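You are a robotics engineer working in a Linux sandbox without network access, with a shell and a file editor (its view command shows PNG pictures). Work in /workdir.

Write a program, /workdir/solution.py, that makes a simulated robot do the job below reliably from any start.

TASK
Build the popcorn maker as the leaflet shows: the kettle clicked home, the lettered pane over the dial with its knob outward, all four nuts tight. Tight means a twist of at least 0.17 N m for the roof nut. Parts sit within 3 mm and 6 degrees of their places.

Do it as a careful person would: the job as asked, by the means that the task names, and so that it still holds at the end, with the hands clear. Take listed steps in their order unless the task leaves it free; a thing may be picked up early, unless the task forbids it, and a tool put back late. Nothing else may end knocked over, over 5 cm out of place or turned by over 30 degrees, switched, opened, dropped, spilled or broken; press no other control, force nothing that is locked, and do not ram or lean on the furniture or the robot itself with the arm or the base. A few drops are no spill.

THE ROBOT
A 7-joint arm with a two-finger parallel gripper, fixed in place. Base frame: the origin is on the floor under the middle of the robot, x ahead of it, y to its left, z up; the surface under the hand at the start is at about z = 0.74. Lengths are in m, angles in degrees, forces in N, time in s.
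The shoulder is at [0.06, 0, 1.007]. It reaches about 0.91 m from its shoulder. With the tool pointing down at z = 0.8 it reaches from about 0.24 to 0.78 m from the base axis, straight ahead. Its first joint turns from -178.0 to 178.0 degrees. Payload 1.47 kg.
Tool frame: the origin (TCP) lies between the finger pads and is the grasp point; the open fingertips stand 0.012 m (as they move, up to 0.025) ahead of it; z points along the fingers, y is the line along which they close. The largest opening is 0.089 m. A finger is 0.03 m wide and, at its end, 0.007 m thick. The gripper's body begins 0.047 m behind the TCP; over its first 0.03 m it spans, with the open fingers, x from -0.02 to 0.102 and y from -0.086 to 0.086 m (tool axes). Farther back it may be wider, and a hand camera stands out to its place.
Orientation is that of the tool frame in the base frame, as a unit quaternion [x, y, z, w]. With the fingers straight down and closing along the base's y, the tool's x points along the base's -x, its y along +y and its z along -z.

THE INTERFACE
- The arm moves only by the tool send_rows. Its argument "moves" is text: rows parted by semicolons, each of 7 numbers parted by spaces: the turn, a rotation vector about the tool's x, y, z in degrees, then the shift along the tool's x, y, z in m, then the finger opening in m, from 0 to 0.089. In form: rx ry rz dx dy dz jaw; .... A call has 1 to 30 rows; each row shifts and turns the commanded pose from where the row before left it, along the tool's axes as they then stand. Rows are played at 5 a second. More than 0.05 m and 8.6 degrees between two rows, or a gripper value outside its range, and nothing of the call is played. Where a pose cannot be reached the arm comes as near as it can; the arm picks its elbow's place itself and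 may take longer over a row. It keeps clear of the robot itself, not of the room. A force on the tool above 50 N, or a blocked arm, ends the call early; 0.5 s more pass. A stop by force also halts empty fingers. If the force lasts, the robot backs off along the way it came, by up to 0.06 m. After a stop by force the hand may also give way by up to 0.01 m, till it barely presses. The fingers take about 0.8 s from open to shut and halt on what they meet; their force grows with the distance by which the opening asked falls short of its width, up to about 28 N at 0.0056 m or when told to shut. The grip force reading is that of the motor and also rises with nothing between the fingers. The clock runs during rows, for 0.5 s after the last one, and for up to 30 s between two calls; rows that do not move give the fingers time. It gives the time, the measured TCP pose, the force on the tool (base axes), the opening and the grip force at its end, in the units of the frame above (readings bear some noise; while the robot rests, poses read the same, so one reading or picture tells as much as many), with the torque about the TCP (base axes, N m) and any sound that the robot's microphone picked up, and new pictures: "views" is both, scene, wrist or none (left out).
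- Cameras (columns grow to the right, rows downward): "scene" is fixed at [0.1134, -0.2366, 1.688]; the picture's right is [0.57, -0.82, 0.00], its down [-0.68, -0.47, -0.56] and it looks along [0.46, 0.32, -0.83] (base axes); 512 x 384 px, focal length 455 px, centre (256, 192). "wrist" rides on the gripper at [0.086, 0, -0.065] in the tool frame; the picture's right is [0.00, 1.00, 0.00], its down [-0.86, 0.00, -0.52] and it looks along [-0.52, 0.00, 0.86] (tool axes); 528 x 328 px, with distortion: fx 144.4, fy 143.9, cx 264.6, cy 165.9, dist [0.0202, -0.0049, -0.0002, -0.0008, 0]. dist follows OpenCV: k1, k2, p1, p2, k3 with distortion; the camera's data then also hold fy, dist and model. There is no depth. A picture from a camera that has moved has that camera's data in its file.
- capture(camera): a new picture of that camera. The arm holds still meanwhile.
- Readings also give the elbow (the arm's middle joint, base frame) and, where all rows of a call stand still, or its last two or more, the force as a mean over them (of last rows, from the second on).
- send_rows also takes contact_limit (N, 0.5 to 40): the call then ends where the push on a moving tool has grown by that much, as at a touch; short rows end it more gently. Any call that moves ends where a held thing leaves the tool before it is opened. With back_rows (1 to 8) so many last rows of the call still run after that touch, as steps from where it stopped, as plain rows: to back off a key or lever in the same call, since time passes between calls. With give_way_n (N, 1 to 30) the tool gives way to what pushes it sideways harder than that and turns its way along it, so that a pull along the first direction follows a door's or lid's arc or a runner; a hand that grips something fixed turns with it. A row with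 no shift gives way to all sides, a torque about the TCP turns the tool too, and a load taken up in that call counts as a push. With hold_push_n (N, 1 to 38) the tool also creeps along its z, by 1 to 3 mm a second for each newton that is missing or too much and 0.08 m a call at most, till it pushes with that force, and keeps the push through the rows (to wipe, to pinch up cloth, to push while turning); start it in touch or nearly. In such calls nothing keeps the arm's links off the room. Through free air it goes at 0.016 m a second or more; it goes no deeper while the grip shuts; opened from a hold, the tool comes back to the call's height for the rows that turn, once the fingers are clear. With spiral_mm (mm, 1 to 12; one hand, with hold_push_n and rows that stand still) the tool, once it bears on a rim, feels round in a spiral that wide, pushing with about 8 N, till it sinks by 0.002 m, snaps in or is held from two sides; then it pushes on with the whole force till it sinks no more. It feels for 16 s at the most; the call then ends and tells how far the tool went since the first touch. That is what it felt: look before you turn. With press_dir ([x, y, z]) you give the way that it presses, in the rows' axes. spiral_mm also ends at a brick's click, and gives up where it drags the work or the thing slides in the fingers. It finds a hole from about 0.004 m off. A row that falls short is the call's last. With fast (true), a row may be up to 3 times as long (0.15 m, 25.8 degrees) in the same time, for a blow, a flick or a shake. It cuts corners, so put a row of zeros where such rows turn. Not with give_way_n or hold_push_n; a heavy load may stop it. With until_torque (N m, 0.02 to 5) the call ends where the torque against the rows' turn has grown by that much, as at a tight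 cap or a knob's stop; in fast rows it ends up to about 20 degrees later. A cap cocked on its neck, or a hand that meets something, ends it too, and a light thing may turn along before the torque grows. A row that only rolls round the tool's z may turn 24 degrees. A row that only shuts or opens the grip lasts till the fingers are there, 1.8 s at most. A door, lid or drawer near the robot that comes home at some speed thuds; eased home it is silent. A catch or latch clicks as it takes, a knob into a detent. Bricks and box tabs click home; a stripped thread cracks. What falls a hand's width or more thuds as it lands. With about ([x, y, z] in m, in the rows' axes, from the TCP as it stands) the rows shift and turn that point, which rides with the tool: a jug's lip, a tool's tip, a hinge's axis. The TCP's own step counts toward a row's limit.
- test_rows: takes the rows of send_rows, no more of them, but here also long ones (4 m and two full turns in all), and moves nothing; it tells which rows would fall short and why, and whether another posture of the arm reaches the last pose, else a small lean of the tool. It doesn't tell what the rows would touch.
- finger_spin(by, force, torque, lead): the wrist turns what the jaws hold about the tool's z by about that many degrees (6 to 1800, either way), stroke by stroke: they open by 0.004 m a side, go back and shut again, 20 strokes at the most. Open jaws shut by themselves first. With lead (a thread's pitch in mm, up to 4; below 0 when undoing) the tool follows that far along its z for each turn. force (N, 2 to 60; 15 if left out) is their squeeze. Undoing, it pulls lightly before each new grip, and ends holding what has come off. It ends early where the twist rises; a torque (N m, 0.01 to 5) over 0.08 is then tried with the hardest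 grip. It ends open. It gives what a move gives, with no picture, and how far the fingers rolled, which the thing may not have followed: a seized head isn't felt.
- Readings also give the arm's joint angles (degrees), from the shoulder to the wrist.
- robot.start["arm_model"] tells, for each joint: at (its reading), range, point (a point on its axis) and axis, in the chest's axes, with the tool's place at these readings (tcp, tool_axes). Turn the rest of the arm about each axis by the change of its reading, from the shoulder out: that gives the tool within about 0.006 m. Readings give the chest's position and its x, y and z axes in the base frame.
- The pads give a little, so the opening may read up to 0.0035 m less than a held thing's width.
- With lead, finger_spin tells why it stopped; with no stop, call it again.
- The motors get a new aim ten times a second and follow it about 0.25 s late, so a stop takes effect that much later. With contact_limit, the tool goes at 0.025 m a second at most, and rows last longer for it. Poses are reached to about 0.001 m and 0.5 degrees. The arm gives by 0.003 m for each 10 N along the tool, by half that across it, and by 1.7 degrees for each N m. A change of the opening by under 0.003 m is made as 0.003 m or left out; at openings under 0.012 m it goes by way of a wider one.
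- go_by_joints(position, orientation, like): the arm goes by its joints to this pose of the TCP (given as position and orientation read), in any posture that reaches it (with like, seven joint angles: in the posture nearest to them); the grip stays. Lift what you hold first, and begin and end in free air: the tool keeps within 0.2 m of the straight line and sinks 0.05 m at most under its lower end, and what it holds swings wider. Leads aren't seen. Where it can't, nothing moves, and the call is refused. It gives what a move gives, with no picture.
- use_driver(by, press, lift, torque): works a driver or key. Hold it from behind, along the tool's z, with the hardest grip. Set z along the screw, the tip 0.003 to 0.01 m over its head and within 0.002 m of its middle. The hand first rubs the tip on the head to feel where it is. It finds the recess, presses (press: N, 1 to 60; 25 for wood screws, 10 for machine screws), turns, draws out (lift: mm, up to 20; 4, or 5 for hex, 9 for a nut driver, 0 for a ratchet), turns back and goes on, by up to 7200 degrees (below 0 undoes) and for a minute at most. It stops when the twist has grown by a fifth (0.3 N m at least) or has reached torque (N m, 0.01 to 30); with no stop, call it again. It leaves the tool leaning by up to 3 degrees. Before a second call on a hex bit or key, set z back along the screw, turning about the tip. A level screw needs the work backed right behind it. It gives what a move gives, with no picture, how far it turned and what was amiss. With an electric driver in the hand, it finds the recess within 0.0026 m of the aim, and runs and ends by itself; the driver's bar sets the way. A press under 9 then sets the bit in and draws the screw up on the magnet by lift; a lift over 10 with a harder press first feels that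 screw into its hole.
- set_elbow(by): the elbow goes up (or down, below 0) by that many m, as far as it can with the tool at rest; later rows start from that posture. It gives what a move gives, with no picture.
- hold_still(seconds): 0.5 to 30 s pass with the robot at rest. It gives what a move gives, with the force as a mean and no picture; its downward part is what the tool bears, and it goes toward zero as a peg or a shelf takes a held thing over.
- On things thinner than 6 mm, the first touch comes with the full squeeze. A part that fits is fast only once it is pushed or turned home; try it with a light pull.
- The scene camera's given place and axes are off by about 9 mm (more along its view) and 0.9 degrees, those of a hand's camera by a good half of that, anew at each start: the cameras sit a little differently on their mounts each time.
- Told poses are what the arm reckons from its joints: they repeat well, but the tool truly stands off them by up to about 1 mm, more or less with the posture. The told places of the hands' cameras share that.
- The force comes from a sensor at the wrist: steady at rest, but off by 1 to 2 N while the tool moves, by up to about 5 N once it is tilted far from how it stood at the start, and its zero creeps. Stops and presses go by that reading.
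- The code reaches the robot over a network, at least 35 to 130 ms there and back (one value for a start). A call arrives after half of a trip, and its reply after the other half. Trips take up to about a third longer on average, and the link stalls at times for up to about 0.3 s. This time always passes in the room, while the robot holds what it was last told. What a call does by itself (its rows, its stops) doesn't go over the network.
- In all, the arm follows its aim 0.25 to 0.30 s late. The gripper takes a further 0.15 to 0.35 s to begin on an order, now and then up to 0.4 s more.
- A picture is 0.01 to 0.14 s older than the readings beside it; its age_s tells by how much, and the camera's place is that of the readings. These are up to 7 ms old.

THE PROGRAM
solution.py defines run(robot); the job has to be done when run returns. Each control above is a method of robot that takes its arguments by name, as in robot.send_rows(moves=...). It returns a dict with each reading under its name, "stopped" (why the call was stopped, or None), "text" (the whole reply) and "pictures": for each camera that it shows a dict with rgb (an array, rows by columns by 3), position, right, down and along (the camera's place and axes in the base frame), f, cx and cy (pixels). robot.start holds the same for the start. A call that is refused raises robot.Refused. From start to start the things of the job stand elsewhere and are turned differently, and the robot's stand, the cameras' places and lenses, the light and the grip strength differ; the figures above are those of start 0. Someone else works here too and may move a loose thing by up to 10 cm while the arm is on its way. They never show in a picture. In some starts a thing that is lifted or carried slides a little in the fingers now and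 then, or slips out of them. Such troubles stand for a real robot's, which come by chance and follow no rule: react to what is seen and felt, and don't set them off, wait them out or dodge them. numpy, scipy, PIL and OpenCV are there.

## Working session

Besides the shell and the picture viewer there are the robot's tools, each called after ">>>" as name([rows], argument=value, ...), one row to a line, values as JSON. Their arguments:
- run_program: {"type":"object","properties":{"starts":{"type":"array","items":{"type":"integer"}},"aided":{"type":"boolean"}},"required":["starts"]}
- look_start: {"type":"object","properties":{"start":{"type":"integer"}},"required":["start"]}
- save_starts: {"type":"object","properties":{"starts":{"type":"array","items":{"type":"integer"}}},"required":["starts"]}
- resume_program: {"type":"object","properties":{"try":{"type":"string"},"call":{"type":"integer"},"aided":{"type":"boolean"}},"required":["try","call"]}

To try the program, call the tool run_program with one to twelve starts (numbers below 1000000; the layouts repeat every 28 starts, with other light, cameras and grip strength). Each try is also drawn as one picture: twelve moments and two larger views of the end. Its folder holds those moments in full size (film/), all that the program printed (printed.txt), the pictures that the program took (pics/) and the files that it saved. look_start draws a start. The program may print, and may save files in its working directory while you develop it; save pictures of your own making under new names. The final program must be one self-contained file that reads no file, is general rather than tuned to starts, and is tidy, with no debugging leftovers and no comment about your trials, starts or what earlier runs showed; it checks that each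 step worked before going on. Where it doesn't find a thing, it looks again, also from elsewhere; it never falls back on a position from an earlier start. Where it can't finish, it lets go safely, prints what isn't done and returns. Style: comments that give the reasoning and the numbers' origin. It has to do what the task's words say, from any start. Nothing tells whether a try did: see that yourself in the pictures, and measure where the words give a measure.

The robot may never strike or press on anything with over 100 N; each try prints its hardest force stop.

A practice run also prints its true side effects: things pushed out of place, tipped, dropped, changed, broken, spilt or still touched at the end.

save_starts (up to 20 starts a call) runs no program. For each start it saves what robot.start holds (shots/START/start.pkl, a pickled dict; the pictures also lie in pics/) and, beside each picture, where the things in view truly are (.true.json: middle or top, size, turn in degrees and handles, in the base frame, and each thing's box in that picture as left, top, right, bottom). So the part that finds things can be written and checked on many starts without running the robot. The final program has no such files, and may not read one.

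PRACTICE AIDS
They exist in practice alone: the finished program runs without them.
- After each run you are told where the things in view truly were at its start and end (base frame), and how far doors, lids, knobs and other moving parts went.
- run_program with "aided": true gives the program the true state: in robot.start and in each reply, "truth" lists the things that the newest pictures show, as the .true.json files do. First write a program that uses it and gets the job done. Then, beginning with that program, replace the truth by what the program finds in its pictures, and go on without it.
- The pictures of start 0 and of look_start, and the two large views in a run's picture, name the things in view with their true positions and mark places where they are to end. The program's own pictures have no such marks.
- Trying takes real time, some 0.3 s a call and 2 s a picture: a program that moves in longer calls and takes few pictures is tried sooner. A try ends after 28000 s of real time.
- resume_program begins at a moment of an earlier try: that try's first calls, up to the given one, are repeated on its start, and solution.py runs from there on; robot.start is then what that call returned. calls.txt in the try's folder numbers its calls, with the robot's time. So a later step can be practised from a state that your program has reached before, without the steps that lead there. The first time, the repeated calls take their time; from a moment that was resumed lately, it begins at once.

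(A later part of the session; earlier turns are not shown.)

```bash
cd /workdir && cat dev/p7_look.py dev/p4_parts.py
```

```text
# ---------------------------------------------------------------------------- looking

KIT = {ROOF: 1, CATCHER: 1, POST: 4, RACK: 4, KETTLE: 1, LID: 1, NUT: 4, STIRRER: 1, PANE: 3,
       HATCH: 1}


def nearest_views(views, place, count=4):
    point = place + MAT * Z
    shown = [view for view in views if view.shows(view.project([point]))[0]]
    return sorted(shown or views, key=lambda view: flat_distance(view.camera.p, point))[:count]


class Bench(Hand):
    """Knows where everything is, and looks again when it is not."""

    def __init__(self, robot):
        super().__init__(robot)
        self.base = None
        self.surveys = 0
        self.drawn = 0.0  # how far the base has been slid

    def overview(self):
        """Eight pictures that cover the table; each time from somewhat different places."""
        self.arm.jaw, offset = OPEN, 0.06 * ((self.surveys + 1) % 3 - 1)
        self.surveys += 1
        _DEV['tag'] = 'survey'  #dev
        across = np.array([0.44, 0.20, -0.04, -0.28]) + offset
        return ([self.look(np.array([0.50, y, 1.09]), 0, 8) for y in across]
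                + [self.look(np.array([0.69, y, 1.09]), 0, 25) for y in across[::-1]])

    def calibrate(self, views):
        """Fits the base and the camera's mount together to pictures with the hand turned."""
        base, mount = self.base.pose, self.mount
        _DEV['tag'] = 'calibrate'  #dev
        azimuth = heading_of(base.p - SHOULDER)
        close = [self.look(base.p + out * level(azimuth + way) + 0.24 * Z, azimuth + way, lean)
                 for way, lean, out in ((100, 0, 0.11), (50, 28, 0), (0, 0, 0.08), (-50, 28, 0),
                                        (-100, 0, 0.11))]
        # First only the deck's rim, which cannot be mistaken; then its sockets too.
        for edges, reaches in ((base_outline(Z)[:64], (12, 10, 8, 6, 4)),
                               (base_outline(Z), (2, 1.5, 1.2))):
            def model(x, fresh):
                seen = placed(edges, moved(base, x[:6], Pose(base.p)))
                return [(view.mount_at(mount + x[6:]), seen) for view in close]

            x, quality = fit_edges(model, (0.01, 0.01, 0.004, 0, 0, 3, 0.01, 0.01, 0.01, 1, 1, 1),
                                   reaches)
            base, mount = moved(base, x[:6], Pose(base.p)), mount + x[6:]
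        log('cal', base, mount, quality)  #dev
        if quality < 0.6:
            raise Failed("the pictures of the base do not agree")
        self.base.pose, self.mount = base, mount
        for view in views + close:
            view.mount_at(mount).mask_hand()
        return close

    def move_base(self, pose):
        change = pose @ self.base.pose.inverse()
        for part in self.parts:
            if part.built:
                part.pose = change @ part.pose

    def find_base(self, views):
        survey = Survey(views)
        floor = self.floor or Floor(survey)
        place = survey.candidates(BASE, 1)[0]
        score, base = recognise(nearest_views(views, place), [BASE], place, floor)
        if score < 0.15:  # before its calibration the camera may be off by some pixels
            raise Failed("the base was not found")
        return base.pose

    def front_view(self, base):
        """A picture of the base's near face, which the others show only at a glancing angle."""
        toward_robot = level(heading_of(SHOULDER - base.p))
        face = base.p + 0.08 * toward_robot - 0.025 * Z
        return self.look_at(face[None], face + 0.12 * toward_robot + 0.22 * Z)

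    def survey(self):
        """Looks over the table and finds all that is not built in yet."""
        self.start_afresh()
        views = self.overview()
        if self.floor is None:
            self.base = Part(BASE, self.find_base(views))
            self.base.built, self.parts = True, [self.base]
            views += self.calibrate(views)
            views.append(self.front_view(self.base.pose))
            self.base.pose = toward_dial(views, self.base.pose)
        elif self.base_likeness(nearest_views(views, self.base.pose.p * (1, 1, 0))) < 0.4:
            pose = self.find_base(views)
            self.move_base(toward_dial(views + [self.front_view(pose)], pose))
            self.measure_base(self.close_looks(self.base))
        if self.floor is None:
            self.floor = Floor(Survey(views))
            self.leaflet = leaflet_points(self.maps(views), self.floor)
        self.find_parts(views)
        self.lost = False

    def maps(self, views):
        """Maps that end 0.1 m beside the mat: farther out are other people's things."""
        reach = np.array([0.0, self.floor.HALF[1] + 0.1])
        middle = self.floor.pose.p[:2]
        return Survey(views, middle - reach - (0.38, 0), middle + reach + (0.28, 0))

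    def wanted(self, *sorts):
        """How many parts of these sorts are not built in yet."""
        return (sum(KIT[sort] for sort in sorts)
                - sum(part.built and part.sort in sorts for part in self.parts))

    def find_parts(self, views):
        self.parts, survey = [part for part in self.parts if part.built], self.maps(views)
        for sort in (ROOF, CATCHER, POST, RACK, KETTLE, LID, NUT):
            sorts = [sort]
            if sort is NUT:
                # Other brass would confuse the search for the small parts.
                sorts = [small for small in SMALL if self.wanted(small)]
                for view, part in itertools.product(views, self.parts):
                    if part.sort is POST:
                        view.hide(part.pose(corners([(-0.012, -0.012, 0), (0.012, 0.012, 0.126)])))
                survey = self.maps(views)
            count, spare = self.wanted(*sorts), 6 if sort is POST else 3
            places = survey.candidates(sort, count + spare, self.parts) if count else []
            found = [recognise(nearest_views(views, place), sorts, place, self.floor)
                     for place in places]
            for score, part in sorted(found, key=by_score):
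                if count and score > 0.3 and all(flat_distance(part.middle(), other.middle()) > 0.015
                                                 for other in self.parts):
                    log('found', part.sort.name, part.pose, round(score, 2))  #dev
                    part.certainty = score
                    self.parts.append(part)
                    count -= 1
        for rack in [part for part in self.parts if part.sort is RACK and self.wanted(*PANES)]:
            pane = pane_in(nearest_views(views, rack.pose.p * (1, 1, 0), 6), rack.pose)
            # A clear pane is easily missed from afar, so only a close look may empty a rack.
            pane = pane or Part(PANE, rack.pose)
            pane.rack = rack
            self.parts.append(pane)

    def close_looks(self, part):
        """Pictures of a part from three sides."""
        self.arm.jaw = OPEN
        self.withdraw()
        points = part.points()
        scale = 0.8 if part.sort in SMALL else 1.0
        over = part.middle() * (1, 1, 0) + (points[:, 2].max() + 0.135 * scale) * Z
        azimuth = heading_of(over - SHOULDER)
        offsets = [0.07 * scale * level(azimuth + way) for way in (60, -60, 180)]
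        if part.sort in PANES:  # only its band shows well, and only from in front or behind
            points = points[points[:, 2] > points[:, 2].max() - 0.03]
            back = azimuth + wrap(part.pose.yaw + 90 - azimuth, 180)
            offsets = [0.08 * level(back + way) for way in (0, -160, 160)]
        _DEV['tag'] = 'close ' + part.sort.name  #dev
        return [self.look_at(points, over + offset) for offset in offsets]

    def inspect(self, part):
        """Measures a loose part from near by. False if it is not where it was seen."""
        views = self.close_looks(part)
        if part.sort in PANES:
            part.rack.pose = recognise(views, [RACK], part.rack.pose.p, self.floor)[1].pose
            seen = pane_in(views, part.rack.pose)
        else:
            sorts = list(filter(self.wanted, SMALL)) if part.sort in SMALL else [part.sort]
            score, seen = recognise(views, sorts, part.middle(), self.floor)
            log('inspect', seen.sort.name, seen.pose, round(score, 2), np.round((seen.middle() - part.middle()) * 1e3, 1))  #dev
            seen = seen if score > 0.4 else None
        if seen:
            part.sort, part.pose, part.certainty = seen.sort, seen.pose, 1.0
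        for v in views: dbg(part.sort.name, v, placed(part.sort.outline(part.pose.inverse()(v.camera.p)), part.pose))  #dev
        return seen is not None

    def seek(self, sort, passed=()):
        """A loose part of a sort, other than those `passed` over, freshly measured."""
        kin = next((family for family in (SMALL, PANES) if sort in family), [sort])
        for attempt in range(2):
            if attempt:
                self.survey()
            loose = [part for part in self.parts
                     if part.sort in kin and not part.built and part not in passed]
            # The farthest first, while it has the most seats to choose from; then look-alikes.
            loose.sort(key=lambda part: -np.hypot(*part.pose.p[:2]) if part.sort is sort
                       else part.certainty)
            for part in loose:
                if not self.inspect(part):
                    self.parts.remove(part)
                    if PANE not in kin:
                        break  # it has been moved, and may now be in the way
                elif part.sort is sort:
                    return part
        raise Failed(f"no {sort.name} was found")

    def base_edges(self):
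        """The base's outline; once the roof is on, that hides the deck and takes its place."""
        if any(part.sort is ROOF and part.built for part in self.parts):
            return lambda eye: placed(roof_outline(eye), Pose(POST_TOP * Z))
        return base_outline

    def base_likeness(self, views):
        return likeness(views, self.base_edges(), self.base.pose)[0]

    def measure_base(self, views, sigma=0.003):
        pose, quality = fit_pose(views, self.base_edges(), self.base.pose,
                                 (sigma, sigma, 0, 0, 0, 600 * sigma))
        log('  base', pose, 'q', round(quality, 2), np.round((pose.p - self.base.pose.p) * 1e3, 1), round(wrap(pose.yaw - self.base.pose.yaw), 2))  #dev
        if quality < 0.25:
            self.lost = True
            raise Failed("the base is no longer where it was")
        self.move_base(pose)


# ---------------------------------------------------------------------------- the parts
# Each part's frame has its origin under its middle, and z up; the base's is on its deck.

TABLE, MAT = 0.740, 0.748
DECK = 0.050        # the deck's height over the mat
ROD = 0.065         # the rods stand this far from the base's middle along both of its axes
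ROD_TOP = 0.133     # over the deck
POST_TOP = 0.120


def base_outline(eye):
    return np.vstack([square(0.0823, 0, 16, 1, 0.008),
                      fourfold(shifted(square(0.0102, 0, 3, -1, 0.002), ROD, ROD))])


def catcher_outline(eye):
    return np.vstack([square(0.0502, 0.024, 10, 1, 0.008), ring(0.0201, 0.003, 24)])


def kettle_outline(eye):
    return np.vstack([ring(0.0279, 0.048, 32), ring(0.0248, 0.048, 24),
                      cylinder(0.028, 0, 0.048, eye, 16)])


def lid_outline(eye):
    return np.vstack([ring(0.029, 0.010, 32), cylinder(0.0078, 0.012, 0.023, eye, 16, 0, 2)])


def stirrer_outline(eye):
    edges = [cylinder(0.007, 0.006, 0.032, eye, 12, 0, 5)]
    if eye[2] > 0.040:
        edges += [ring(0.0068, 0.032, 12), ring(0.003, 0.032, 10, -1)]
    side = 0.001 * np.sign(eye[1])
    for end in (-1, 1):
        edges += [line((0.009 * end, y, z), (0.022 * end, y, z), 4)
                  for y, z in ((-side, 0.008), (side, 0.001))]
    return np.vstack(edges)


def nut_outline(eye):
    edges = [cylinder(0.0124, 0.004, 0.018, eye, 24, 0, 5)]
    if eye[2] > 0.030:
        edges += [ring(0.0124, 0.018, 16), ring(0.003, 0.018, 12, -1)]
    elif eye[2] < -0.010:
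        edges += [ring(0.0124, 0.004, 16), ring(0.003, 0, 8, -1), cylinder(0.0065, 0, 0.004, eye, 12, 0, 1)]
    else:
        edges.append(cylinder(0.0065, 0, 0.003, eye, 12, 0, 2))
    return np.vstack(edges)


def post_end(z):
    half, slot, floor = 0.010, 0.0019, 0.0061
    return np.vstack([ring(0.0032, z, 12, -1),
                      fourfold(line((half, -half + 0.001, z), (half, -slot - 0.001, z), 3),
                               line((half, slot + 0.001, z), (half, half - 0.001, z), 3),
                               line((half, -slot, z), (floor, -slot, z), 1),
                               line((floor, -slot, z), (floor, slot, z), 1),
                               line((floor, slot, z), (half, slot, z), 1))])


def post_outline(eye):
    edges = [post_end(0.124)] if eye[2] > 0.124 else []
    if eye[2] < 0 or np.abs(eye[:2]).max() <= 0.010 and not edges:
        edges.append(post_end(0) * (1, 1, 1, 1, 1, 1, -1))
    for quarter in QUARTERS:
        x, y, _ = quarter.inverse()(eye)
        if x > 0.010:
            edges.append(placed(line((0.01, -0.009, 0), (0.01, 0.009, 0), 6), quarter))
        if (x > 0.010) != (y > 0.010):
            edges.append(placed(line((0.01, 0.01, 0), (0.01, 0.01, 0.124), 14), quarter))
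    return np.vstack(edges)


def roof_outline(eye):
    return np.vstack([square(0.0818, 0.0055, 12, 0, 0.008), square(0.0421, 0.0055, 10, 1, 0.003),
                      fourfold(shifted(ring(0.0034, 0.0055, 8), ROD, ROD))])


def band(low, high, eye):
    """The outline of a pane's coloured band; the pane lies in its frame's x-z plane."""
    side = 1.0 if eye[1] > 0 else -1.0
    near, far, end = 0.0019 * side, -0.0019 * side, 0.0516
    edges = [line((-end, far, high), (end, far, high), 16),
             line((-end, near, low if abs(eye[1]) > 0.008 else high),
                  (end, near, low if abs(eye[1]) > 0.008 else high), 16)]
    for x in (-end, end):
        edges.append(line((x, far, high), (x, near, high), 2))
        if abs(eye[1]) > 0.008:
            edges.append(line((x, near, low), (x, near, high), 4))
    return np.vstack(edges)


def pane_outline(eye):
    return band(0.1025, 0.1157, eye)


def hatch_outline(eye):
    return band(0.0853, 0.1163, eye)


def rack_outline(eye):
    return rectangle(0.066, 0.007, 0.013, 20, 6)


def spread(low, high, step=0.005):
    return np.linspace(low, high, int(np.ceil((high - low) / step)) + 1)


def tube(radius, low, high):
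    count = max(1, int(radius / 0.0008))
    return np.vstack([ring(radius, z, count)[:, :3] for z in spread(low, high)])


def block(half_x, half_y, low, high, step=0.005):
    axes = spread(-half_x, half_x, step), spread(-half_y, half_y, step), spread(low, high, step)
    return np.stack(np.meshgrid(*axes), -1).reshape(-1, 3)


def around(points):
    return np.vstack([quarter(points) for quarter in QUARTERS])


class Grip:
    """A way to hold a part: the tool's pose in the part's frame, and the width it grips."""

    def __init__(self, spot, width, depth, yaw, lean):
        """The pads close on `spot`, with the fingertips `depth` beyond it."""
        axes = hand_axes(yaw, lean)
        self.pads = (tip_length(width) - depth) * Z  # that spot in the tool frame
        self.tool = Pose(spot - axes @ self.pads, axes)
        self.spot, self.width = np.array(spot), width


ROUND, SQUARE, FLAT = range(0, 360, 15), range(0, 360, 90), (0, 180)
LEANS = (0, 12, 24, 36)


def grips_on(height, width, depth, yaws, leans=LEANS):
    return [Grip(height * Z, width, depth, yaw, lean) for yaw in yaws for lean in leans]


def grips_across(height, width, depth):
    """Grips for turning round a part that lies with its x axis level."""
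    return (grips_on(height, width, depth, (90, 270), (-90, 90))
            + grips_on(height, width, depth - 0.004, (90, 270), (-115, -65, 65, 115)))


def righting_grip(y, z, width):
    """Fingers that lean 39 degrees to take a lying part, and 51 the other way to set it down.

    At more than 39 degrees the camera would touch the table.
    """
    return [Grip((0, y, z), width, 0, 270, 51)]


class Sort:
    """What like parts share.

    outline(eye): their edges. body: points that fill them. grips: for fitting them;
    rough_grips: only for moving them about; righting: for standing up one that lies. yaws: turns that leave them the same in their
    place. symmetry: the period and step in which yaws are tried in pictures. tumbles: the
    tilts at which they also come to rest. stroke: how far they go down into their place.
    slide: the most that they can slide in the fingers and still be held. fringe: further
    points that the hand keeps clear of once they are built in.
    """

    def __init__(self, name, outline, body, grips=(), rough_grips=(), righting=(), yaws=ROUND,
                 symmetry=(1, 1), tumbles=(), stroke=0.0, slide=0.02, fringe=np.zeros((0, 3))):
        self.name, self.outline, self.pieces, self.body = name, outline, body, np.vstack(body)
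        self.grips, self.righting = grips, righting
        self.all_grips = [*grips, *rough_grips, *righting]
        self.yaws, self.symmetry, self.tumbles, self.stroke = yaws, symmetry, tumbles, stroke
        self.slide, self.fringe = slide, fringe
        low, high = self.body.min(0), self.body.max(0)
        self.middle, self.radius, self.height = (low + high) / 2, high[0], high[2]


BASE = Sort("base", base_outline,
            [block(0.082, 0.082, -DECK, 0, 0.012), tube(0.020, 0, 0.028),
             around(tube(0.002, 0, ROD_TOP) + (ROD, ROD, 0))],
            grips_on(0.016, 0.040, 0.008, SQUARE, (0, 12)), symmetry=(90, 3),
            fringe=block(0, 0.07, -0.04, -0.01) + 0.091 * X)  # the dial
CATCHER = Sort("catcher", catcher_outline,
               [block(0.05, 0.05, 0, 0.003, 0.01), around(block(0.05, 0, 0, 0.024) + 0.0485 * Y)],
               [Grip(quarter((along, 0.0485, 0.016)), 0.003, 0.008, quarter.yaw + yaw, lean)
                for quarter in QUARTERS for along in (-0.015, 0.015)
                for yaw in FLAT for lean in (0, 12)],
               yaws=SQUARE, symmetry=(90, 5), stroke=0.028)
KETTLE = Sort("kettle", kettle_outline, [tube(0.028, 0, 0.048), tube(0.025, 0.02, 0.048)],
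              grips_on(0.036, 0.056, 0.008, ROUND, (0, 12)),
              grips_on(0.034, 0.056, 0.006, ROUND, (24, 36, 48)), stroke=0.010)
# Only upright fingers fit into the kettle with the stirrer.
STIRRER = Sort("stirrer", stirrer_outline, [tube(0.007, 0, 0.032), block(0.0225, 0.001, 0, 0.008)],
               grips_on(0.027, 0.014, 0.006, ROUND, [0]),
               grips_on(0.025, 0.014, 0.004, ROUND, (-12, 12, 24))
               + grips_across(0.027, 0.014, 0.005), righting_grip(0.0042, 0.017, 0.014),
               symmetry=(180, 15), tumbles=[90], stroke=0.026)
LID = Sort("lid", lid_outline,
           [tube(radius, 0.010, 0.010) for radius in (0.013, 0.018, 0.023, 0.029)]
           + [tube(0.024, 0, 0.005), tube(0.008, 0.010, 0.023)],
           grips_on(0.018, 0.016, 0.0055, ROUND, [0]),
           grips_on(0.018, 0.016, 0.003, ROUND, [12]) + grips_on(0.018, 0.016, 0.0005, ROUND, [24]),
           stroke=0.008)
POST = Sort("post", post_outline, [block(0.01, 0.01, 0, 0.124, 0.007)],
            grips_on(0.112, 0.020, 0.010, SQUARE), grips_across(0.062, 0.020, 0.007),
            righting_grip(0.002, 0.098, 0.020),
            yaws=SQUARE, symmetry=(90, 10), tumbles=[90], stroke=ROD_TOP + 0.004)
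RACK = Sort("rack", rack_outline, [block(0.066, 0.007, 0, 0.013, 0.007)], symmetry=(180, 4))
PANE_BODY = block(0.0585, 0, 0, 0.119, 0.007)
# A deep grip keeps a pane from turning; a hand that leans far has no room for it.
PANE_GRIPS = (grips_on(0.100, 0.003, 0.014, FLAT, (0, 12, 24))
              + grips_on(0.109, 0.003, 0.010, FLAT, (36, 48)))
PANE = Sort("side pane", pane_outline, [PANE_BODY], PANE_GRIPS, yaws=FLAT, stroke=ROD_TOP,
            slide=0.034)
HATCH = Sort("lettered pane", hatch_outline, [PANE_BODY], PANE_GRIPS, yaws=[0], stroke=ROD_TOP,
             slide=0.034)
ROOF = Sort("roof", roof_outline,
            [block(0.082, 0.082, 0, 0.0055, 0.01), tube(0.016, 0.017, 0.017),
             tube(0.010, 0.02, 0.038)],
            grips_on(0.031, 0.020, 0.007, ROUND, [0])
            + grips_on(0.031, 0.020, 0.005, ROUND, (12, 24)),
            yaws=SQUARE, symmetry=(90, 3), stroke=0.013,
            # A hand that comes from above cannot get under the eaves.
            fringe=around(block(0.082, 0, -POST_TOP, 0, 0.01) + 0.082 * Y))
# A nut on its head is first tipped by 75 degrees; from there it falls onto its side.
TIPPING_GRIP = Grip(0.0102 * Z, 0.025, 0, 270, 155)
NUT = Sort("nut", nut_outline, [tube(0.0125, 0.004, 0.018), tube(0.0065, 0, 0.004)],
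           grips_on(0.012, 0.025, 0.006, ROUND, [0]) + grips_on(0.012, 0.025, 0.003, ROUND, [0]),
           grips_on(0.012, 0.025, 0.003, ROUND, (-20, 20))
           + grips_on(0.014, 0.025, 0.004, ROUND, (-35, 35))
           + grips_across(0.011, 0.025, 0.008) + [TIPPING_GRIP],
           righting_grip(-0.0013, 0.0133, 0.025), tumbles=(38, 90, 180), stroke=0.008)

SMALL = (NUT, STIRRER)  # both of brass, and alike from afar
PANES = (PANE, HATCH)


class Part:
    def __init__(self, sort, pose):
        self.sort, self.pose, self.built = sort, pose, False
        self.certainty = 0.0  # that it is of this sort

    def points(self):
        return self.pose(self.sort.body)

    def middle(self):
        return self.pose(self.sort.middle)
```

```bash
cd /workdir && cat dev/p5_find.py
```

```text
# ---------------------------------------------------------------------------- finding

CELL = 0.002  # about one pixel of a picture from the height of the survey


def smear(image, kernel):
    return cv2.filter2D(image.astype(np.float32), -1, kernel.astype(np.float32),
                        borderType=cv2.BORDER_CONSTANT)


def flat_grid(low, high, step):
    xs, ys = (np.arange(a, b + step / 2, step) for a, b in zip(low[:2], high[:2]))
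    return np.stack(np.meshgrid(xs, ys, [0.0], indexing="ij"), -1)[:, :, 0]


class Survey:
    """Maps of the table from above. Pictures laid on a level agree only on what is at it."""

    def __init__(self, views, low=(0.24, -0.60), high=(0.92, 0.70)):
        self.views, self.field, self.layers = views, flat_grid(low, high, CELL), {}

    def layer(self, name, z):
        z = round(z / 0.004) * 0.004 if name == "edges" else z
        if (name, z) not in self.layers:
            total, count, points = 0, 0.05, self.field + z * Z
            for view in self.views:
                # Projecting every fourth cell is exact enough, and quicker.
                coarse = view.project(cv2.resize(points, None, fx=0.25, fy=0.25))
                pixels = cv2.resize(coarse, points.shape[1::-1])
                rgb = view.sample(pixels, how=cv2.INTER_LINEAR)
                # A steep look is sharper, and less is hidden from it.
                slant = flat_distance(points, view.camera.p) / (view.camera.p[2] - z)
                weight = (view.shows(pixels) / (1 + slant ** 2)).astype(np.float32)
                total += weight * (grain(rgb) if name == "edges" else colour(rgb, name))
                count += weight
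            self.layers[name, z] = total / count
        return self.layers[name, z]

    def share(self, name, z, inner, outer):
        """The share of a colour in a ring round each place."""
        radius = flat_distance(flat_grid((-outer, -outer), (outer, outer), CELL), np.zeros(3))
        kernel = (radius >= inner) & (radius <= outer)
        return smear(self.layer(name, z), kernel / kernel.sum())

    def bar(self, name, z, half):
        """The share of a colour in a rectangle round each place, turned as fits best."""
        grid = flat_grid((-half[0],) * 2, (half[0],) * 2, CELL)
        kernels = [(np.abs(grid @ turn(yaw * Z))[..., :2] <= half).all(-1)
                   for yaw in range(0, 180, 6)]
        return np.max([smear(self.layer(name, z), each / each.sum()) for each in kernels], 0)

    def match(self, edges):
        """How well edges that run about level match when shifted to each place."""
        score, levels = 0, np.round(edges[:, 2] / 0.004)
        for step in np.unique(levels):
            x, y, _, dx, dy, _, _ = edges[levels == step].T
            cells = np.round(np.array([x, y]) / CELL).astype(int)
            size = np.abs(cells).max()
            kernel = np.zeros((2 * size + 1,) * 2, complex)
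            np.add.at(kernel, tuple(cells + size), -(dx + 1j * dy) ** 2 / len(edges))
            seen = self.layer("edges", step * 0.004)
            score += smear(seen.real, kernel.real) + smear(seen.imag, kernel.imag)
        return score

    def best(self, edges, poses):
        return np.max([self.match(placed(edges, pose)) for pose in poses], 0)

    def score(self, sort):
        """For each place, a score up to 1 that a part of this sort is there."""
        def yaws(z, end, step):
            return [upright(z * Z, yaw) for yaw in range(0, end, step)]

        def round_rim(radius, height, tilt):
            # On the mat, on the table, or tipped over one of the mat's edges.
            poses = [Pose(MAT * Z), Pose(TABLE * Z)]
            poses += [Pose((TABLE + 0.006) * Z, turn(tilt * level(way))) for way in SQUARE]
            rim = ring(radius, height, 64)
            rims = [placed(rim, pose + -(pose.R @ Z * height / 2) * (1, 1, 0)) for pose in poses]
            return (np.max([self.match(edges) for edges in rims], 0)
                    * (1 - self.share("red", MAT + height, 0, 0.03)))

        if sort is BASE:
            return (self.best(base_outline(Z), yaws(MAT + DECK, 90, 5))
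                    * self.share("pale", MAT + DECK, 0.03, 0.07))
        if sort is ROOF:
            return (self.best(roof_outline(Z), yaws(MAT - 0.002, 90, 5))
                    * self.share("red", MAT + 0.004, 0.058, 0.078))
        if sort is CATCHER:
            return self.best(catcher_outline(Z), yaws(MAT, 90, 9) + yaws(TABLE, 90, 9))
        if sort is KETTLE:
            return round_rim(0.0265, 0.048, 16)
        if sort is LID:
            return round_rim(0.029, 0.010, 11)
        if sort is POST:  # brass at the top and below it, but not above
            top, below, above = (self.share("brass", MAT + z, 0, 0.008) for z in (0.12, 0.09, 0.17))
            lying = self.bar("brass", MAT + 0.008, (0.064, 0.011))
            lying *= lying == ndimage.maximum_filter(lying, 25)  # only its middle
            return np.maximum(np.minimum(top, 1.3 * below) - 0.3 * above, lying)
        if sort in (NUT, STIRRER):
            return (self.share("brass", TABLE + 0.014, 0, 0.008)
                    - self.share("brass", TABLE + 0.014, 0.026, 0.032))
        return self.best(rack_outline(Z), yaws(MAT, 180, 6))

    def candidates(self, sort, count, taken=()):
        """The likeliest places for a part, away from one another and from parts `taken`."""
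        score, places = self.score(sort), []
        for part in taken:
            low, high = part.sort.body.min(0)[:2], part.sort.body.max(0)[:2]
            local = part.pose.inverse()(self.field + part.middle()[2] * Z)[..., :2]
            score[((local > low) & (local < high)).all(-1)
                  & (flat_distance(self.field, part.middle()) < 1.5 * part.sort.radius)] = -1
        for _ in range(count):
            cell = np.unravel_index(np.argmax(score), score.shape)
            places.append(self.field[cell])
            log('   cand', sort.name, self.field[cell][:2], round(float(score[cell]), 2))  #dev
            score[flat_distance(self.field, self.field[cell]) < np.clip(sort.radius, 0.022, 0.04)] = -1
        return places


class Floor:
    """The table and the mat on it."""

    HALF = np.array([0.140, 0.430])  # half the mat's size

    def __init__(self, survey):
        mat = cv2.morphologyEx((survey.layer("mat", MAT) > 0.6).astype(np.uint8), cv2.MORPH_OPEN,
                               np.ones((7, 7)))
        _, labels, stats, _ = cv2.connectedComponentsWithStats(cv2.dilate(mat, np.ones((15, 15))))
        cells = survey.field[(labels == 1 + np.argmax(stats[1:, cv2.CC_STAT_AREA])) & (mat > 0)]
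        # The mat lies square to the table, and the table about square to the robot.
        middle = np.percentile(cells, (0.3, 99.7), axis=0).mean(0) + MAT * Z
        edges = rectangle(*self.HALF, 0, 30, 30)
        self.pose, _ = fit_pose(survey.views, lambda eye: edges, Pose(middle),
                                (0.01, 0.02, 0, 0, 0, 1), reaches=(8, 6, 4, 3, 2))

    def beyond(self, points):
        """How far points lie outside the mat; below 0 on it."""
        return (np.abs(self.pose.inverse()(points)[..., :2]) - self.HALF).max(-1)

    def leeway(self, points):
        """The shift that keeps points in from the table's ends, where a wall may stand."""
        ys = self.pose.inverse()(points)[:, 1]
        limit = self.HALF[1] + 0.18  # the table is 0.2 m longer than the mat at each end
        return (min(0, limit - ys.max()) + max(0, -limit - ys.min())) * Y

    def outward(self, point):
        """The heading in which the mat's nearest edge faces."""
        local = self.pose.inverse()(point)[:2]
        axis = np.argmax(np.abs(local) - self.HALF)
        return heading_of(self.pose.R[:, axis] * local[axis])

    def height(self, points, margin=0.0):
        return np.where(self.beyond(points) < margin, MAT, TABLE)

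    def rest(self, sort, place, axes):
        """A part turned to these axes, its middle over `place`, lowered until it touches."""
        pose = Pose(place - axes @ sort.middle, axes)
        points = pose(sort.body)
        return pose + (self.height(points) - points[:, 2]).max() * Z

    def astride(self, sort, place):
        """Whether a part there may tip: its middle is not well over the mat, yet its foot is."""
        return -0.004 < self.beyond(place) < sort.radius + 0.004


def stances(sort, place, floor):
    """The ways in which a part may be turned where it rests."""
    period, step = sort.symmetry
    standing = [turn(yaw * Z) for yaw in range(0, period, step)]
    ways = list(standing)
    for tilt in sort.tumbles:
        yaws = range(0, 180, 4) if sort is POST else ROUND if tilt < 180 else [0]
        ways += [turn(yaw * Z) @ turn(tilt * X) for yaw in yaws]
    if floor.astride(sort, place) and sort.radius < 0.04:
        hinge = level(floor.outward(place) + 90)
        ways += [turn(tilt * hinge) @ axes for tilt in (8, 13, 18) for axes in standing]
    return ways


def resemblance(views, sort, pose):
    """From 0 to 1. Glints hide the shape of small or lying brass, so its colour counts too."""
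    edges = likeness(views, sort.outline, pose)[0]
    if sort in SMALL or sort is POST and pose.tilt > 60:
        return (edges + overlap(views, sort.pieces, pose, "brass")) / 2
    return edges


def by_score(result):
    """Sorts tuples that begin with a score, best first."""
    return -result[0]


def recognise(views, sorts, place, floor, span=0.008):
    """The part, within `span` of a place, that best matches the pictures, and how well."""
    shifts = flat_grid((-span, -span), (span, span), 0.002).reshape(-1, 3)
    guesses, results = {}, []
    for sort in sorts:
        for axes in stances(sort, place, floor):
            scores = likeness(views, sort.outline, floor.rest(sort, place, axes), shifts)
            pose = floor.rest(sort, place + shifts[scores.argmax()], axes)
            guesses.setdefault((sort, round(pose.tilt)), []).append(
                (resemblance(views, sort, pose), sort, pose))
    # Refine the best few, but no more than two of a kind, so that each stance gets its chance.
    guesses = [guess for kind in guesses.values() for guess in sorted(kind, key=by_score)[:2]]
    for _, sort, pose in sorted(guesses, key=by_score)[:6]:
        steady = abs(wrap(pose.tilt, 90)) < 1
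        sigma = (0.002, 0.002, 0, 0, 0, 5) if steady else (0.002, 0.002, 0.002, 4, 4, 5)
        pose, _ = fit_pose(views, sort.outline, pose, sigma, about=Pose(pose(sort.middle)))
        # A free tilt always fits a little better, so it has to earn its place.
        results.append((resemblance(views, sort, pose) - (0 if steady else 0.02), Part(sort, pose)))
    log('   rec', [(p.sort.name[:3], round(float(s), 2), round(p.pose.tilt), round(p.pose.yaw)) for s, p in results])  #dev
    return min(results, key=by_score)


def colour_at(views, points, name):
    """The share of a colour at some points, over the pictures that show them."""
    total, count = 0, 1e-6
    for view in views:
        pixels = view.project(points)
        total += (colour(view.sample(pixels), name) * view.shows(pixels)).sum()
        count += view.shows(pixels).sum()
    return total / count


def facing(views, pose, point, least):
    """The pictures taken from in front of a face whose normal is the x axis of `pose`."""
    return [view for view in views if unit(view.camera.p - pose(point)) @ pose.R[:, 0] > least]


def toward_dial(views, base):
    """The base's pose with its x axis toward the dial, which has a pale label on the red."""
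    label = line((0.082, -0.05, -0.028), (0.082, 0.03, -0.028), 12)[:, :3]
    plain = []
    for quarter in QUARTERS:
        face = base @ quarter
        plain.append(max([colour_at([view], face(label), "red")
                          for view in facing(views, face, label[6], 0.2)
                          if view.shows(view.project(face(label))).mean() > 0.8], default=0.6))
    log('  dial', np.round(plain, 2))  #dev
    # A face that no picture shows counts as the dial's if the other three are plain.
    order = np.argsort(plain)
    if plain[order[1]] - plain[order[0]] < 0.2:
        raise Failed("the dial was not found")
    return base @ QUARTERS[order[0]]


def pane_in(views, rack):
    """The pane that stands in a rack, or None."""
    results = []
    for sort in PANES:
        # The slot lets a pane lean by some degrees, and slide a little.
        shifts = np.outer(np.arange(-0.004, 0.005, 0.002), rack.R[:, 0])
        poses = [rack @ Pose(R=turn(lean * X)) for lean in np.arange(-6, 7)]
        scores = np.array([likeness(views, sort.outline, pose, shifts) for pose in poses])
        lean, shift = np.unravel_index(scores.argmax(), scores.shape)
        pose = poses[lean] + shifts[shift]
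        pose, _ = fit_pose(views, sort.outline, pose, (0.002, 0.0005, 0, 1, 0, 1), about=pose)
        front = [view for side in QUARTERS[1::2]
                 for view in facing(views, pose @ side, 0.109 * Z, 0.25)]
        band = pose(line((-0.04, 0, 0.110), (0.04, 0, 0.110), 12)[:, :3])
        red = colour_at(front, band, "red")
        # A side pane has a red band. The lettered one has a red knob, along its y axis.
        knob = [colour_at(views, pose([(0, y, 0.055)]), "red") for y in (0.010, -0.010)]
        marked = red if sort is PANE else (1 - red) * min(1, 2 * max(knob))
        results.append((likeness(views, sort.outline, pose)[0] * marked,
                        Part(sort, pose @ QUARTERS[2 * np.argmax(knob)])))
    score, pane = min(results, key=by_score)
    log('   pane', pane.pose, [round(float(r[0]), 2) for r in results], np.round(knob, 2))  #dev
    return pane if score > 0.3 else None


def leaflet_points(survey, floor):
    """Points on the leaflet, which stands behind the mat, 0.26 m high and leaning back."""
    xs, ys = survey.field[:, 0, 0], survey.field[0, :, 1]
    behind = xs > floor.pose.p[0] + floor.HALF[0] + 0.008
    paper = survey.layer("pale", TABLE)[behind] > 0.5
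    feet = np.where(paper[:40].mean(0) > 0.35, xs[behind][paper.argmax(0)], np.nan)
    if np.isnan(feet).all():
        return np.zeros((0, 3))
    foot = np.nanmedian(feet)
    ys = ys[ndimage.uniform_filter1d((np.abs(feet - foot) < 0.015) * 1.0, 21) > 0.5]
    if len(ys) == 0:
        return np.zeros((0, 3))
    log('  leaflet', foot, ys.min(), ys.max())  #dev
    return np.array([(foot + 0.5 * z, y, TABLE + z) for z in spread(0, 0.26, 0.01)
                     for y in spread(ys.min() - 0.01, ys.max() + 0.01, 0.01)])
```

```bash
cd /workdir && cat dev/p3_vision.py && cat dev/ed.py && cat dev/stage1.py && cat dev/lg.sh
```

```text
# ---------------------------------------------------------------------------- pictures

def colour(rgb, name):
    """How surely pixels have a colour, by the logs of red over green and blue over green.

    These measure about 0.3 and -1.2 on brass, 1.3 and -0.4 on red paint, -0.05 and 0 on the
    mat, 0.3 and -0.5 on wood, and 0.1 and -0.25 on the pale deck and on paper. Light and
    camera shift them by up to 0.07; shade hardly does.
    """
    logs = np.log(rgb.clip(0) + 4)
    red, blue = logs[..., 0] - logs[..., 1], logs[..., 2] - logs[..., 1]

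    def over(value, limit, blur=0.1):
        return np.clip(0.5 + (value - limit) / blur, 0, 1)

    if name == "brass":
        # Wood in deep shade is as yellow as bright brass, but dark brass is yellower still.
        return over(-blue, np.interp(rgb[..., 1], (50, 150), (1.2, 0.72)), 0.2) * over(-red, -0.9)
    if name == "red":
        return over(red, 0.75, 0.3)
    if name == "mat":
        return over(blue - red, -0.15)
    return over(red - blue, 0.1) * over(blue - red, -0.58) * over(logs[..., 1], 4.4, 0.3)


def grain(rgb):
    """Edges as complex numbers: twice the angle across the edge, and a strength up to 1."""
    logs = np.log(rgb.clip(0) + 16)
    slope = cv2.Sobel(logs, -1, 0, 1, scale=1 / 8) + 1j * cv2.Sobel(logs, -1, 1, 0, scale=1 / 8)
    # The wood's own grain changes the logs by up to 0.04 a pixel.
    return (slope ** 2).mean(2) / ((np.abs(slope) ** 2).mean(2) + 0.06 ** 2)


class View:
    """One picture of the hand camera, with its place corrected by the mount's error."""

    def __init__(self, picture, tcp, gap, mount):
        self.rgb = picture["rgb"].astype(np.float32)
        self.focal = np.array([picture["f"], picture["fy"]])
        self.centre = np.array([picture["cx"], picture["cy"]])
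        self.distortion = np.array(picture["dist"], float)
        u, _, vt = np.linalg.svd(np.transpose([picture[k] for k in ("right", "down", "along")]))
        # The camera's axes are told more finely than the tool's, so take those from the
        # picture; the place comes from the arm, so that eye and hand share one frame.
        self.tool = Pose(tcp, u @ vt @ CAMERA.R.T)
        self.told = self.tool @ CAMERA
        self.gap = gap
        self.mount_at(mount)
        self.mask_hand()
        slopes = grain(self.rgb)
        self.grain = np.stack([slopes.real, slopes.imag], -1).astype(np.float32)

    def mount_at(self, mount):
        self.camera = self.told @ Pose(mount[:3], turn(mount[3:]))
        return self

    def mask_hand(self):
        """Marks in `free` the pixels that the hand itself does not cover."""
        self.free = np.zeros(self.rgb.shape[:2], np.uint8)
        self.free[3:-3, 3:-3] = 1
        boxes = hand_boxes(self.gap)
        for box in (boxes[0], *boxes[6:]):
            self.hide(self.tool(corners(box + [[-0.0015], [0.0015]])))
        self.free[285:] = 0  # from this row on there is only the gripper's body

    def hide(self, points):
        hull = cv2.convexHull(np.round(self.project(points)).astype(np.int32))
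        cv2.fillConvexPoly(self.free, hull, 0)

    def project(self, points):
        seen = (np.asarray(points, float) - self.camera.p) @ self.camera.R
        depth = np.maximum(seen[..., 2], 1e-3)
        x, y = seen[..., 0] / depth, seen[..., 1] / depth
        k1, k2, p1, p2, _ = self.distortion
        r = np.minimum(x * x + y * y, 5.0)  # the lens model holds only within the picture
        k = 1 + k1 * r + k2 * r * r
        x, y = np.clip(x, -9, 9), np.clip(y, -9, 9)
        bent = [x * k + 2 * p1 * x * y + p2 * (r + 2 * x * x),
                y * k + 2 * p2 * x * y + p1 * (r + 2 * y * y)]
        return self.centre + self.focal * np.stack(bent, -1)

    def sample(self, pixels, image=None, how=cv2.INTER_CUBIC):
        pixels = np.atleast_2d(pixels).astype(np.float32)
        grid = pixels if pixels.ndim == 3 else pixels[None]
        values = cv2.remap(self.rgb if image is None else image, grid, None, how)
        return values if pixels.ndim == 3 else values[0]

    def shows(self, pixels):
        return self.sample(pixels, self.free, cv2.INTER_NEAREST) > 0


# An edge is an array of samples: place (3), direction (3), and a sign. Seen with the edge
# running ahead, the sign is 1 if its left is the brighter side, -1 if its right is, else 0.

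def line(a, b, count, sign=0):
    a, b = np.array(a, float), np.array(b, float)
    along = (np.arange(count)[:, None] + 0.5) / count
    return np.hstack([a + along * (b - a), np.tile([*unit(b - a), sign], (count, 1))])


def ring(radius, z, count, sign=0, span=(0.0, 360.0)):
    t = np.radians(span[0] + (np.arange(count) + 0.5) / count * (span[1] - span[0]))
    c, s, one = np.cos(t), np.sin(t), np.ones(count)
    return np.stack([radius * c, radius * s, z * one, -s, c, 0 * one, sign * one], 1)


def placed(edges, pose):
    return np.hstack([pose(edges[:, :3]), edges[:, 3:6] @ pose.R.T, edges[:, 6:]])


QUARTERS = [upright((0, 0, 0), yaw) for yaw in (0, 90, 180, 270)]


def fourfold(*edges):
    return np.vstack([placed(np.vstack(edges), quarter) for quarter in QUARTERS])


def square(half, z, count, sign=0, corner=0.0):
    return fourfold(line((half, corner - half, z), (half, half - corner, z), count, sign))


def rectangle(a, b, z, count_a, count_b):
    return np.vstack([line((-a, y, z), (a, y, z), count_a) for y in (-b, b)]
                     + [line((x, -b, z), (x, b, z), count_b) for x in (-a, a)])


def shifted(edges, x, y):
    return edges + (x, y, 0, 0, 0, 0, 0)


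def cylinder(radius, low, high, eye, count, sign=0, flank=3):
    """The outline of an upright cylinder as seen from `eye`."""
    toward, away = heading_of(eye), np.hypot(*eye[:2])
    if away < 1.3 * radius:
        return ring(radius, high if eye[2] > low else low, count, sign)
    half = np.degrees(np.arccos(radius / away))
    near, far = (low, high) if eye[2] > low else (high, low)
    left, right = radius * level(toward + half), radius * level(toward - half)
    if eye[2] <= low:
        sign = -sign
    return np.vstack([ring(radius, near, count // 2, sign, (toward - half, toward + half)),
                      line(left + near * Z, left + far * Z, flank, sign),
                      ring(radius, far, count // 2, sign, (toward + half, toward + 360 - half)),
                      line(right + far * Z, right + near * Z, flank, sign)])


def in_picture(view, edges):
    """The samples' pixels, and the unit normals there that point to the edge's left."""
    pixels = view.project(edges[:, :3])
    ahead = view.project(edges[:, :3] + 1e-4 * edges[:, 3:6]) - pixels
    ahead /= np.linalg.norm(ahead, axis=1, keepdims=True) + 1e-12
    return pixels, np.stack([ahead[:, 1], -ahead[:, 0]], 1)


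def find_edges(view, edges, reach):
    """For each sample, the best colour step within `reach` pixels across it, and its weight."""
    pixels, normals = in_picture(view, edges)
    offsets = np.arange(-reach - 1, reach + 1.01, 0.25)
    profile = view.sample(pixels[:, None] + offsets[None, :, None] * normals[:, None])
    change, offsets = profile[:, 4:] - profile[:, :-4], offsets[2:-2]
    slope = np.linalg.norm(change, axis=2)
    peaks = np.zeros(slope.shape, bool)
    peaks[:, 2:-2] = (slope[:, 2:-2] >= slope[:, 1:-3]) & (slope[:, 2:-2] > slope[:, 3:-1])
    peaks &= change.sum(2) * edges[:, 6:] >= 0
    best = np.argmax(peaks * np.sqrt(slope) * np.exp(-0.5 * (offsets / reach) ** 2), 1)
    best, each = np.clip(best, 2, len(offsets) - 3), np.arange(len(edges))
    before, top, after = (slope[each, best + k] for k in (-2, 0, 2))
    vertex = 0.25 * np.clip((before - after) / np.minimum(before - 2 * top + after, -1e-6), -2, 2)
    found = pixels + (offsets[best] + vertex)[:, None] * normals
    # Grain alone gives steps of about 3 grey levels a pixel; 15 is a clear edge.
    weight = np.clip((top - 3) / 12, 0, 1) * peaks.any(1)
    shown = view.shows(pixels)
    return found, normals, weight * shown, shown


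def fit_edges(model, sigma, reaches):
    """Fits parameters, 0 at first and likely within `sigma`, so that edges match pictures.

    model(x, fresh) gives [(view, edges)]; it may pick other samples only when `fresh`.
    Returns x and the share of the visible samples that lie on an edge.
    """
    sigma = np.asarray(sigma, float)
    free = np.flatnonzero(sigma)
    x = np.zeros(len(sigma))
    for reach in reaches:
        matches = [find_edges(view, edges, reach) for view, edges in model(x, True)]
        weight, shown = (np.concatenate([match[k] for match in matches]) for k in (2, 3))

        def misses(x):
            return np.concatenate([((view.project(edges[:, :3]) - match[0]) * match[1]).sum(1)
                                   for (view, edges), match in zip(model(x, False), matches)])

        miss = misses(x)
        slopes = np.stack([(misses(x + 1e-3 * sigma * np.eye(len(x))[k]) - miss) * 1e3
                           for k in free], 1)
        step = np.zeros(len(free))
        for _ in range(6):
            # Samples far off count for little; the others are good to about 0.4 pixels.
            w = weight / (1 + ((miss + slopes @ step) / (0.3 * reach)) ** 2) ** 2 / 0.4 ** 2
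            step = -np.linalg.solve(slopes.T @ (slopes * w[:, None]) + np.eye(len(free)),
                                    slopes.T @ (w * miss) + x[free] / sigma[free])
        x[free] += step * sigma[free]
    agree = (np.abs(misses(x)) < 0.7) & (weight > 0.2)
    return x, agree.sum() / max(shown.sum(), 0.3 * len(shown))


def likeness(views, outline, pose, shifts=((0, 0, 0),)):
    """The mean strength of the pictures' edges along an outline, for each shift of its pose."""
    total = count = 0
    for view in views:
        edges = placed(outline(pose.inverse()(view.camera.p)), pose)
        across = (in_picture(view, edges)[1] @ (1j, 1)) ** 2
        pixels = view.project(edges[:, :3] + np.array(shifts)[:, None])
        seen, shown = view.sample(pixels, view.grain, cv2.INTER_LINEAR), view.shows(pixels)
        total += ((seen[..., 0] * across.real + seen[..., 1] * across.imag) * shown).mean(1)
        count += shown.mean(1)
    return total / np.maximum(count, 0.4 * len(views))


def overlap(views, pieces, pose, name):
    """How well the shadow of some convex pieces covers a patch of one colour, from 0 to 1."""
    both = either = 1e-6
    for view in views:
        hulls = [view.project(pose(piece)) for piece in pieces]
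        low, high = np.vstack(hulls).min(0), np.vstack(hulls).max(0)
        cell = (high - low).max() / 32
        corner = (low + high) / 2 - 24 * cell
        shadow = np.zeros((48, 48), np.uint8)
        for hull in hulls:
            points = np.round((hull - corner) / cell * 16).astype(np.int32)
            cv2.fillConvexPoly(shadow, cv2.convexHull(points), 1, shift=4)
        pixels = corner + cell * np.dstack(np.meshgrid(np.arange(48), np.arange(48)))
        patch, shown = colour(view.sample(pixels), name), view.shows(pixels)
        both += (patch * shadow)[shown].sum()
        either += np.maximum(patch, shadow)[shown].sum()
    return both / either


def moved(pose, x, about):
    """The pose shifted by x[:3] and turned by x[3:6] in the frame `about`."""
    return about @ Pose(x[:3], turn(x[3:6])) @ about.inverse() @ pose


def fit_pose(views, outline, pose, sigma, reaches=(3, 2, 1.5, 1.2), about=None):
    """Refines a thing's pose. outline(eye) gives its edges as seen from there, in its frame."""
    about = about or Pose(pose.p)
    samples = []

    def model(x, fresh):
        now = moved(pose, x, about)
        if fresh:
            samples[:] = [outline(now.inverse()(view.camera.p)) for view in views]
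        return [(view, placed(edges, now)) for view, edges in zip(views, samples)]

    x, quality = fit_edges(model, sigma, reaches)
    return moved(pose, x, about), quality


def edit(f,*pairs):
    f='/workdir/dev/'+f; s=open(f).read()
    for a,b in pairs:
        assert a in s,(f,a)
        s=s.replace(a,b)
    open(f,'w').write(s)
def span(f,a,b,new):
    f='/workdir/dev/'+f; s=open(f).read(); i=s.index(a); j=s.index(b,i) if b else len(s)
    open(f,'w').write(s[:i]+new+s[j:])


def run(robot):
    try:
        job = Job(robot); job.attempt(job.survey); site = job.base.pose
        rng = np.random.default_rng(int(abs(robot.start['position'][0]) * 1e5))
        done = []
        def topple(sort, tilt, drop, pretend=False):
            part = job.seek(sort, done); done.append(part)
            if part.pose.tilt > 4: return
            spots = job.free_spots(part, site)[:3]
            for _ in range(12):
                h = rng.uniform(0, 360)
                goals = [job.floor.rest(sort, s, turn(h * Z) @ turn(tilt * X)) + drop * Z for s in spots]
                c = job.plan(part, goals, sort.all_grips, 0.02)
                if c: break
            job.pick(part, c[0]); job.travel(c[1] @ job.hold.inverse(), rest=1)
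            part.pose = job.floor.rest(sort, c[1].p * (1, 1, 0), np.eye(3)); job.held = None; job.arm.loaded = False
            job.arm.grip(0.05); job.arm.go(job.arm.aim + 0.04 * Z); job.withdraw()
        def invert():
            part = job.seek(NUT, done); done.append(part)
            F = Pose(0.022 * Z, turn(180 * X))
            if part.pose.tilt < 4:
                part.pose = part.pose @ F; job.shift(part, site)
                part.pose = job.floor.rest(NUT, (part.pose @ F)(NUT.middle) * (1, 1, 0), (part.pose @ F).R); job.inspect(part)
            part.pose = part.pose @ F
            job.shift(part, site)
            if part.pose.tilt > 30: job.shift(part, site)
        for step in ((topple, POST, 22, 0.005), (topple, STIRRER, 50, 0.02), (topple, NUT, 55, 0.05), (invert,)):
            try: step[0](*step[1:])
            except Failed as e: log('STAGE', e); job.let_go()
        log('=== staged'); job.survey()
        def right():
            for _ in range(12):
                for p in list(job.parts):
                    if (p.sort in SMALL or p.pose.tilt > 30) and p.certainty < 1 and not job.inspect(p): job.parts.remove(p); job.lost = True; raise Failed('gone')
                todo = [p for p in job.parts if p.sort in (POST, NUT, STIRRER) and p.pose.tilt > 30]
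                if not todo: return
                if not any(job.shift(p, site) and not setattr(p, 'certainty', 0) for p in todo): raise Failed('cannot shift')
        print(job.attempt(right), [(p.sort.name, round(p.pose.tilt)) for p in job.parts if p.sort in (POST, NUT, STIRRER)])
    except Exception: log(_tb.format_exc()); print(_tb.format_exc()[-200:])
#!/bin/bash
# lg.sh RUN from-pattern [to-pattern] [width] [extra exclude]
f=$(ls -d /workdir/runs/$1*|head -1)/log.txt
sed -n "/${2:-.}/,/${3:-ZZZZ}/p" $f | grep -v "cand \|rec \|elbow\|found \|grip 0.0\|grip 0 -> 0.0000\|${5:-ZZZZ}" | sed -E "s/, 'press_dir[^}]*//; s/\| ft_torque[^/]*//; s/\/ ft_torque[^/]*//; s/stopped in row [0-9]*: //; s/the force on the tool changed by as much.*/CONTACT/; s/; the commanded[^|]*//; s/ \| None//; s/ p[0-9]+\] +/] /; s/\{'contact_limit': ([0-9]+)\}/cl\1/; s/\{'hold_push_n': ([0-9]+)\}/push\1/; s/([0-9]\.[0-9]*[1-9])0+ /\1 /g; s/ +/ /g; s/0\.([0-9]{3})/.\1/g; s/mean force[^/]*//; s/it sank and bears again, or is held from two sides/SANK/; s/gap [.0-9]* //" | cut -c1-${4:-170}
```

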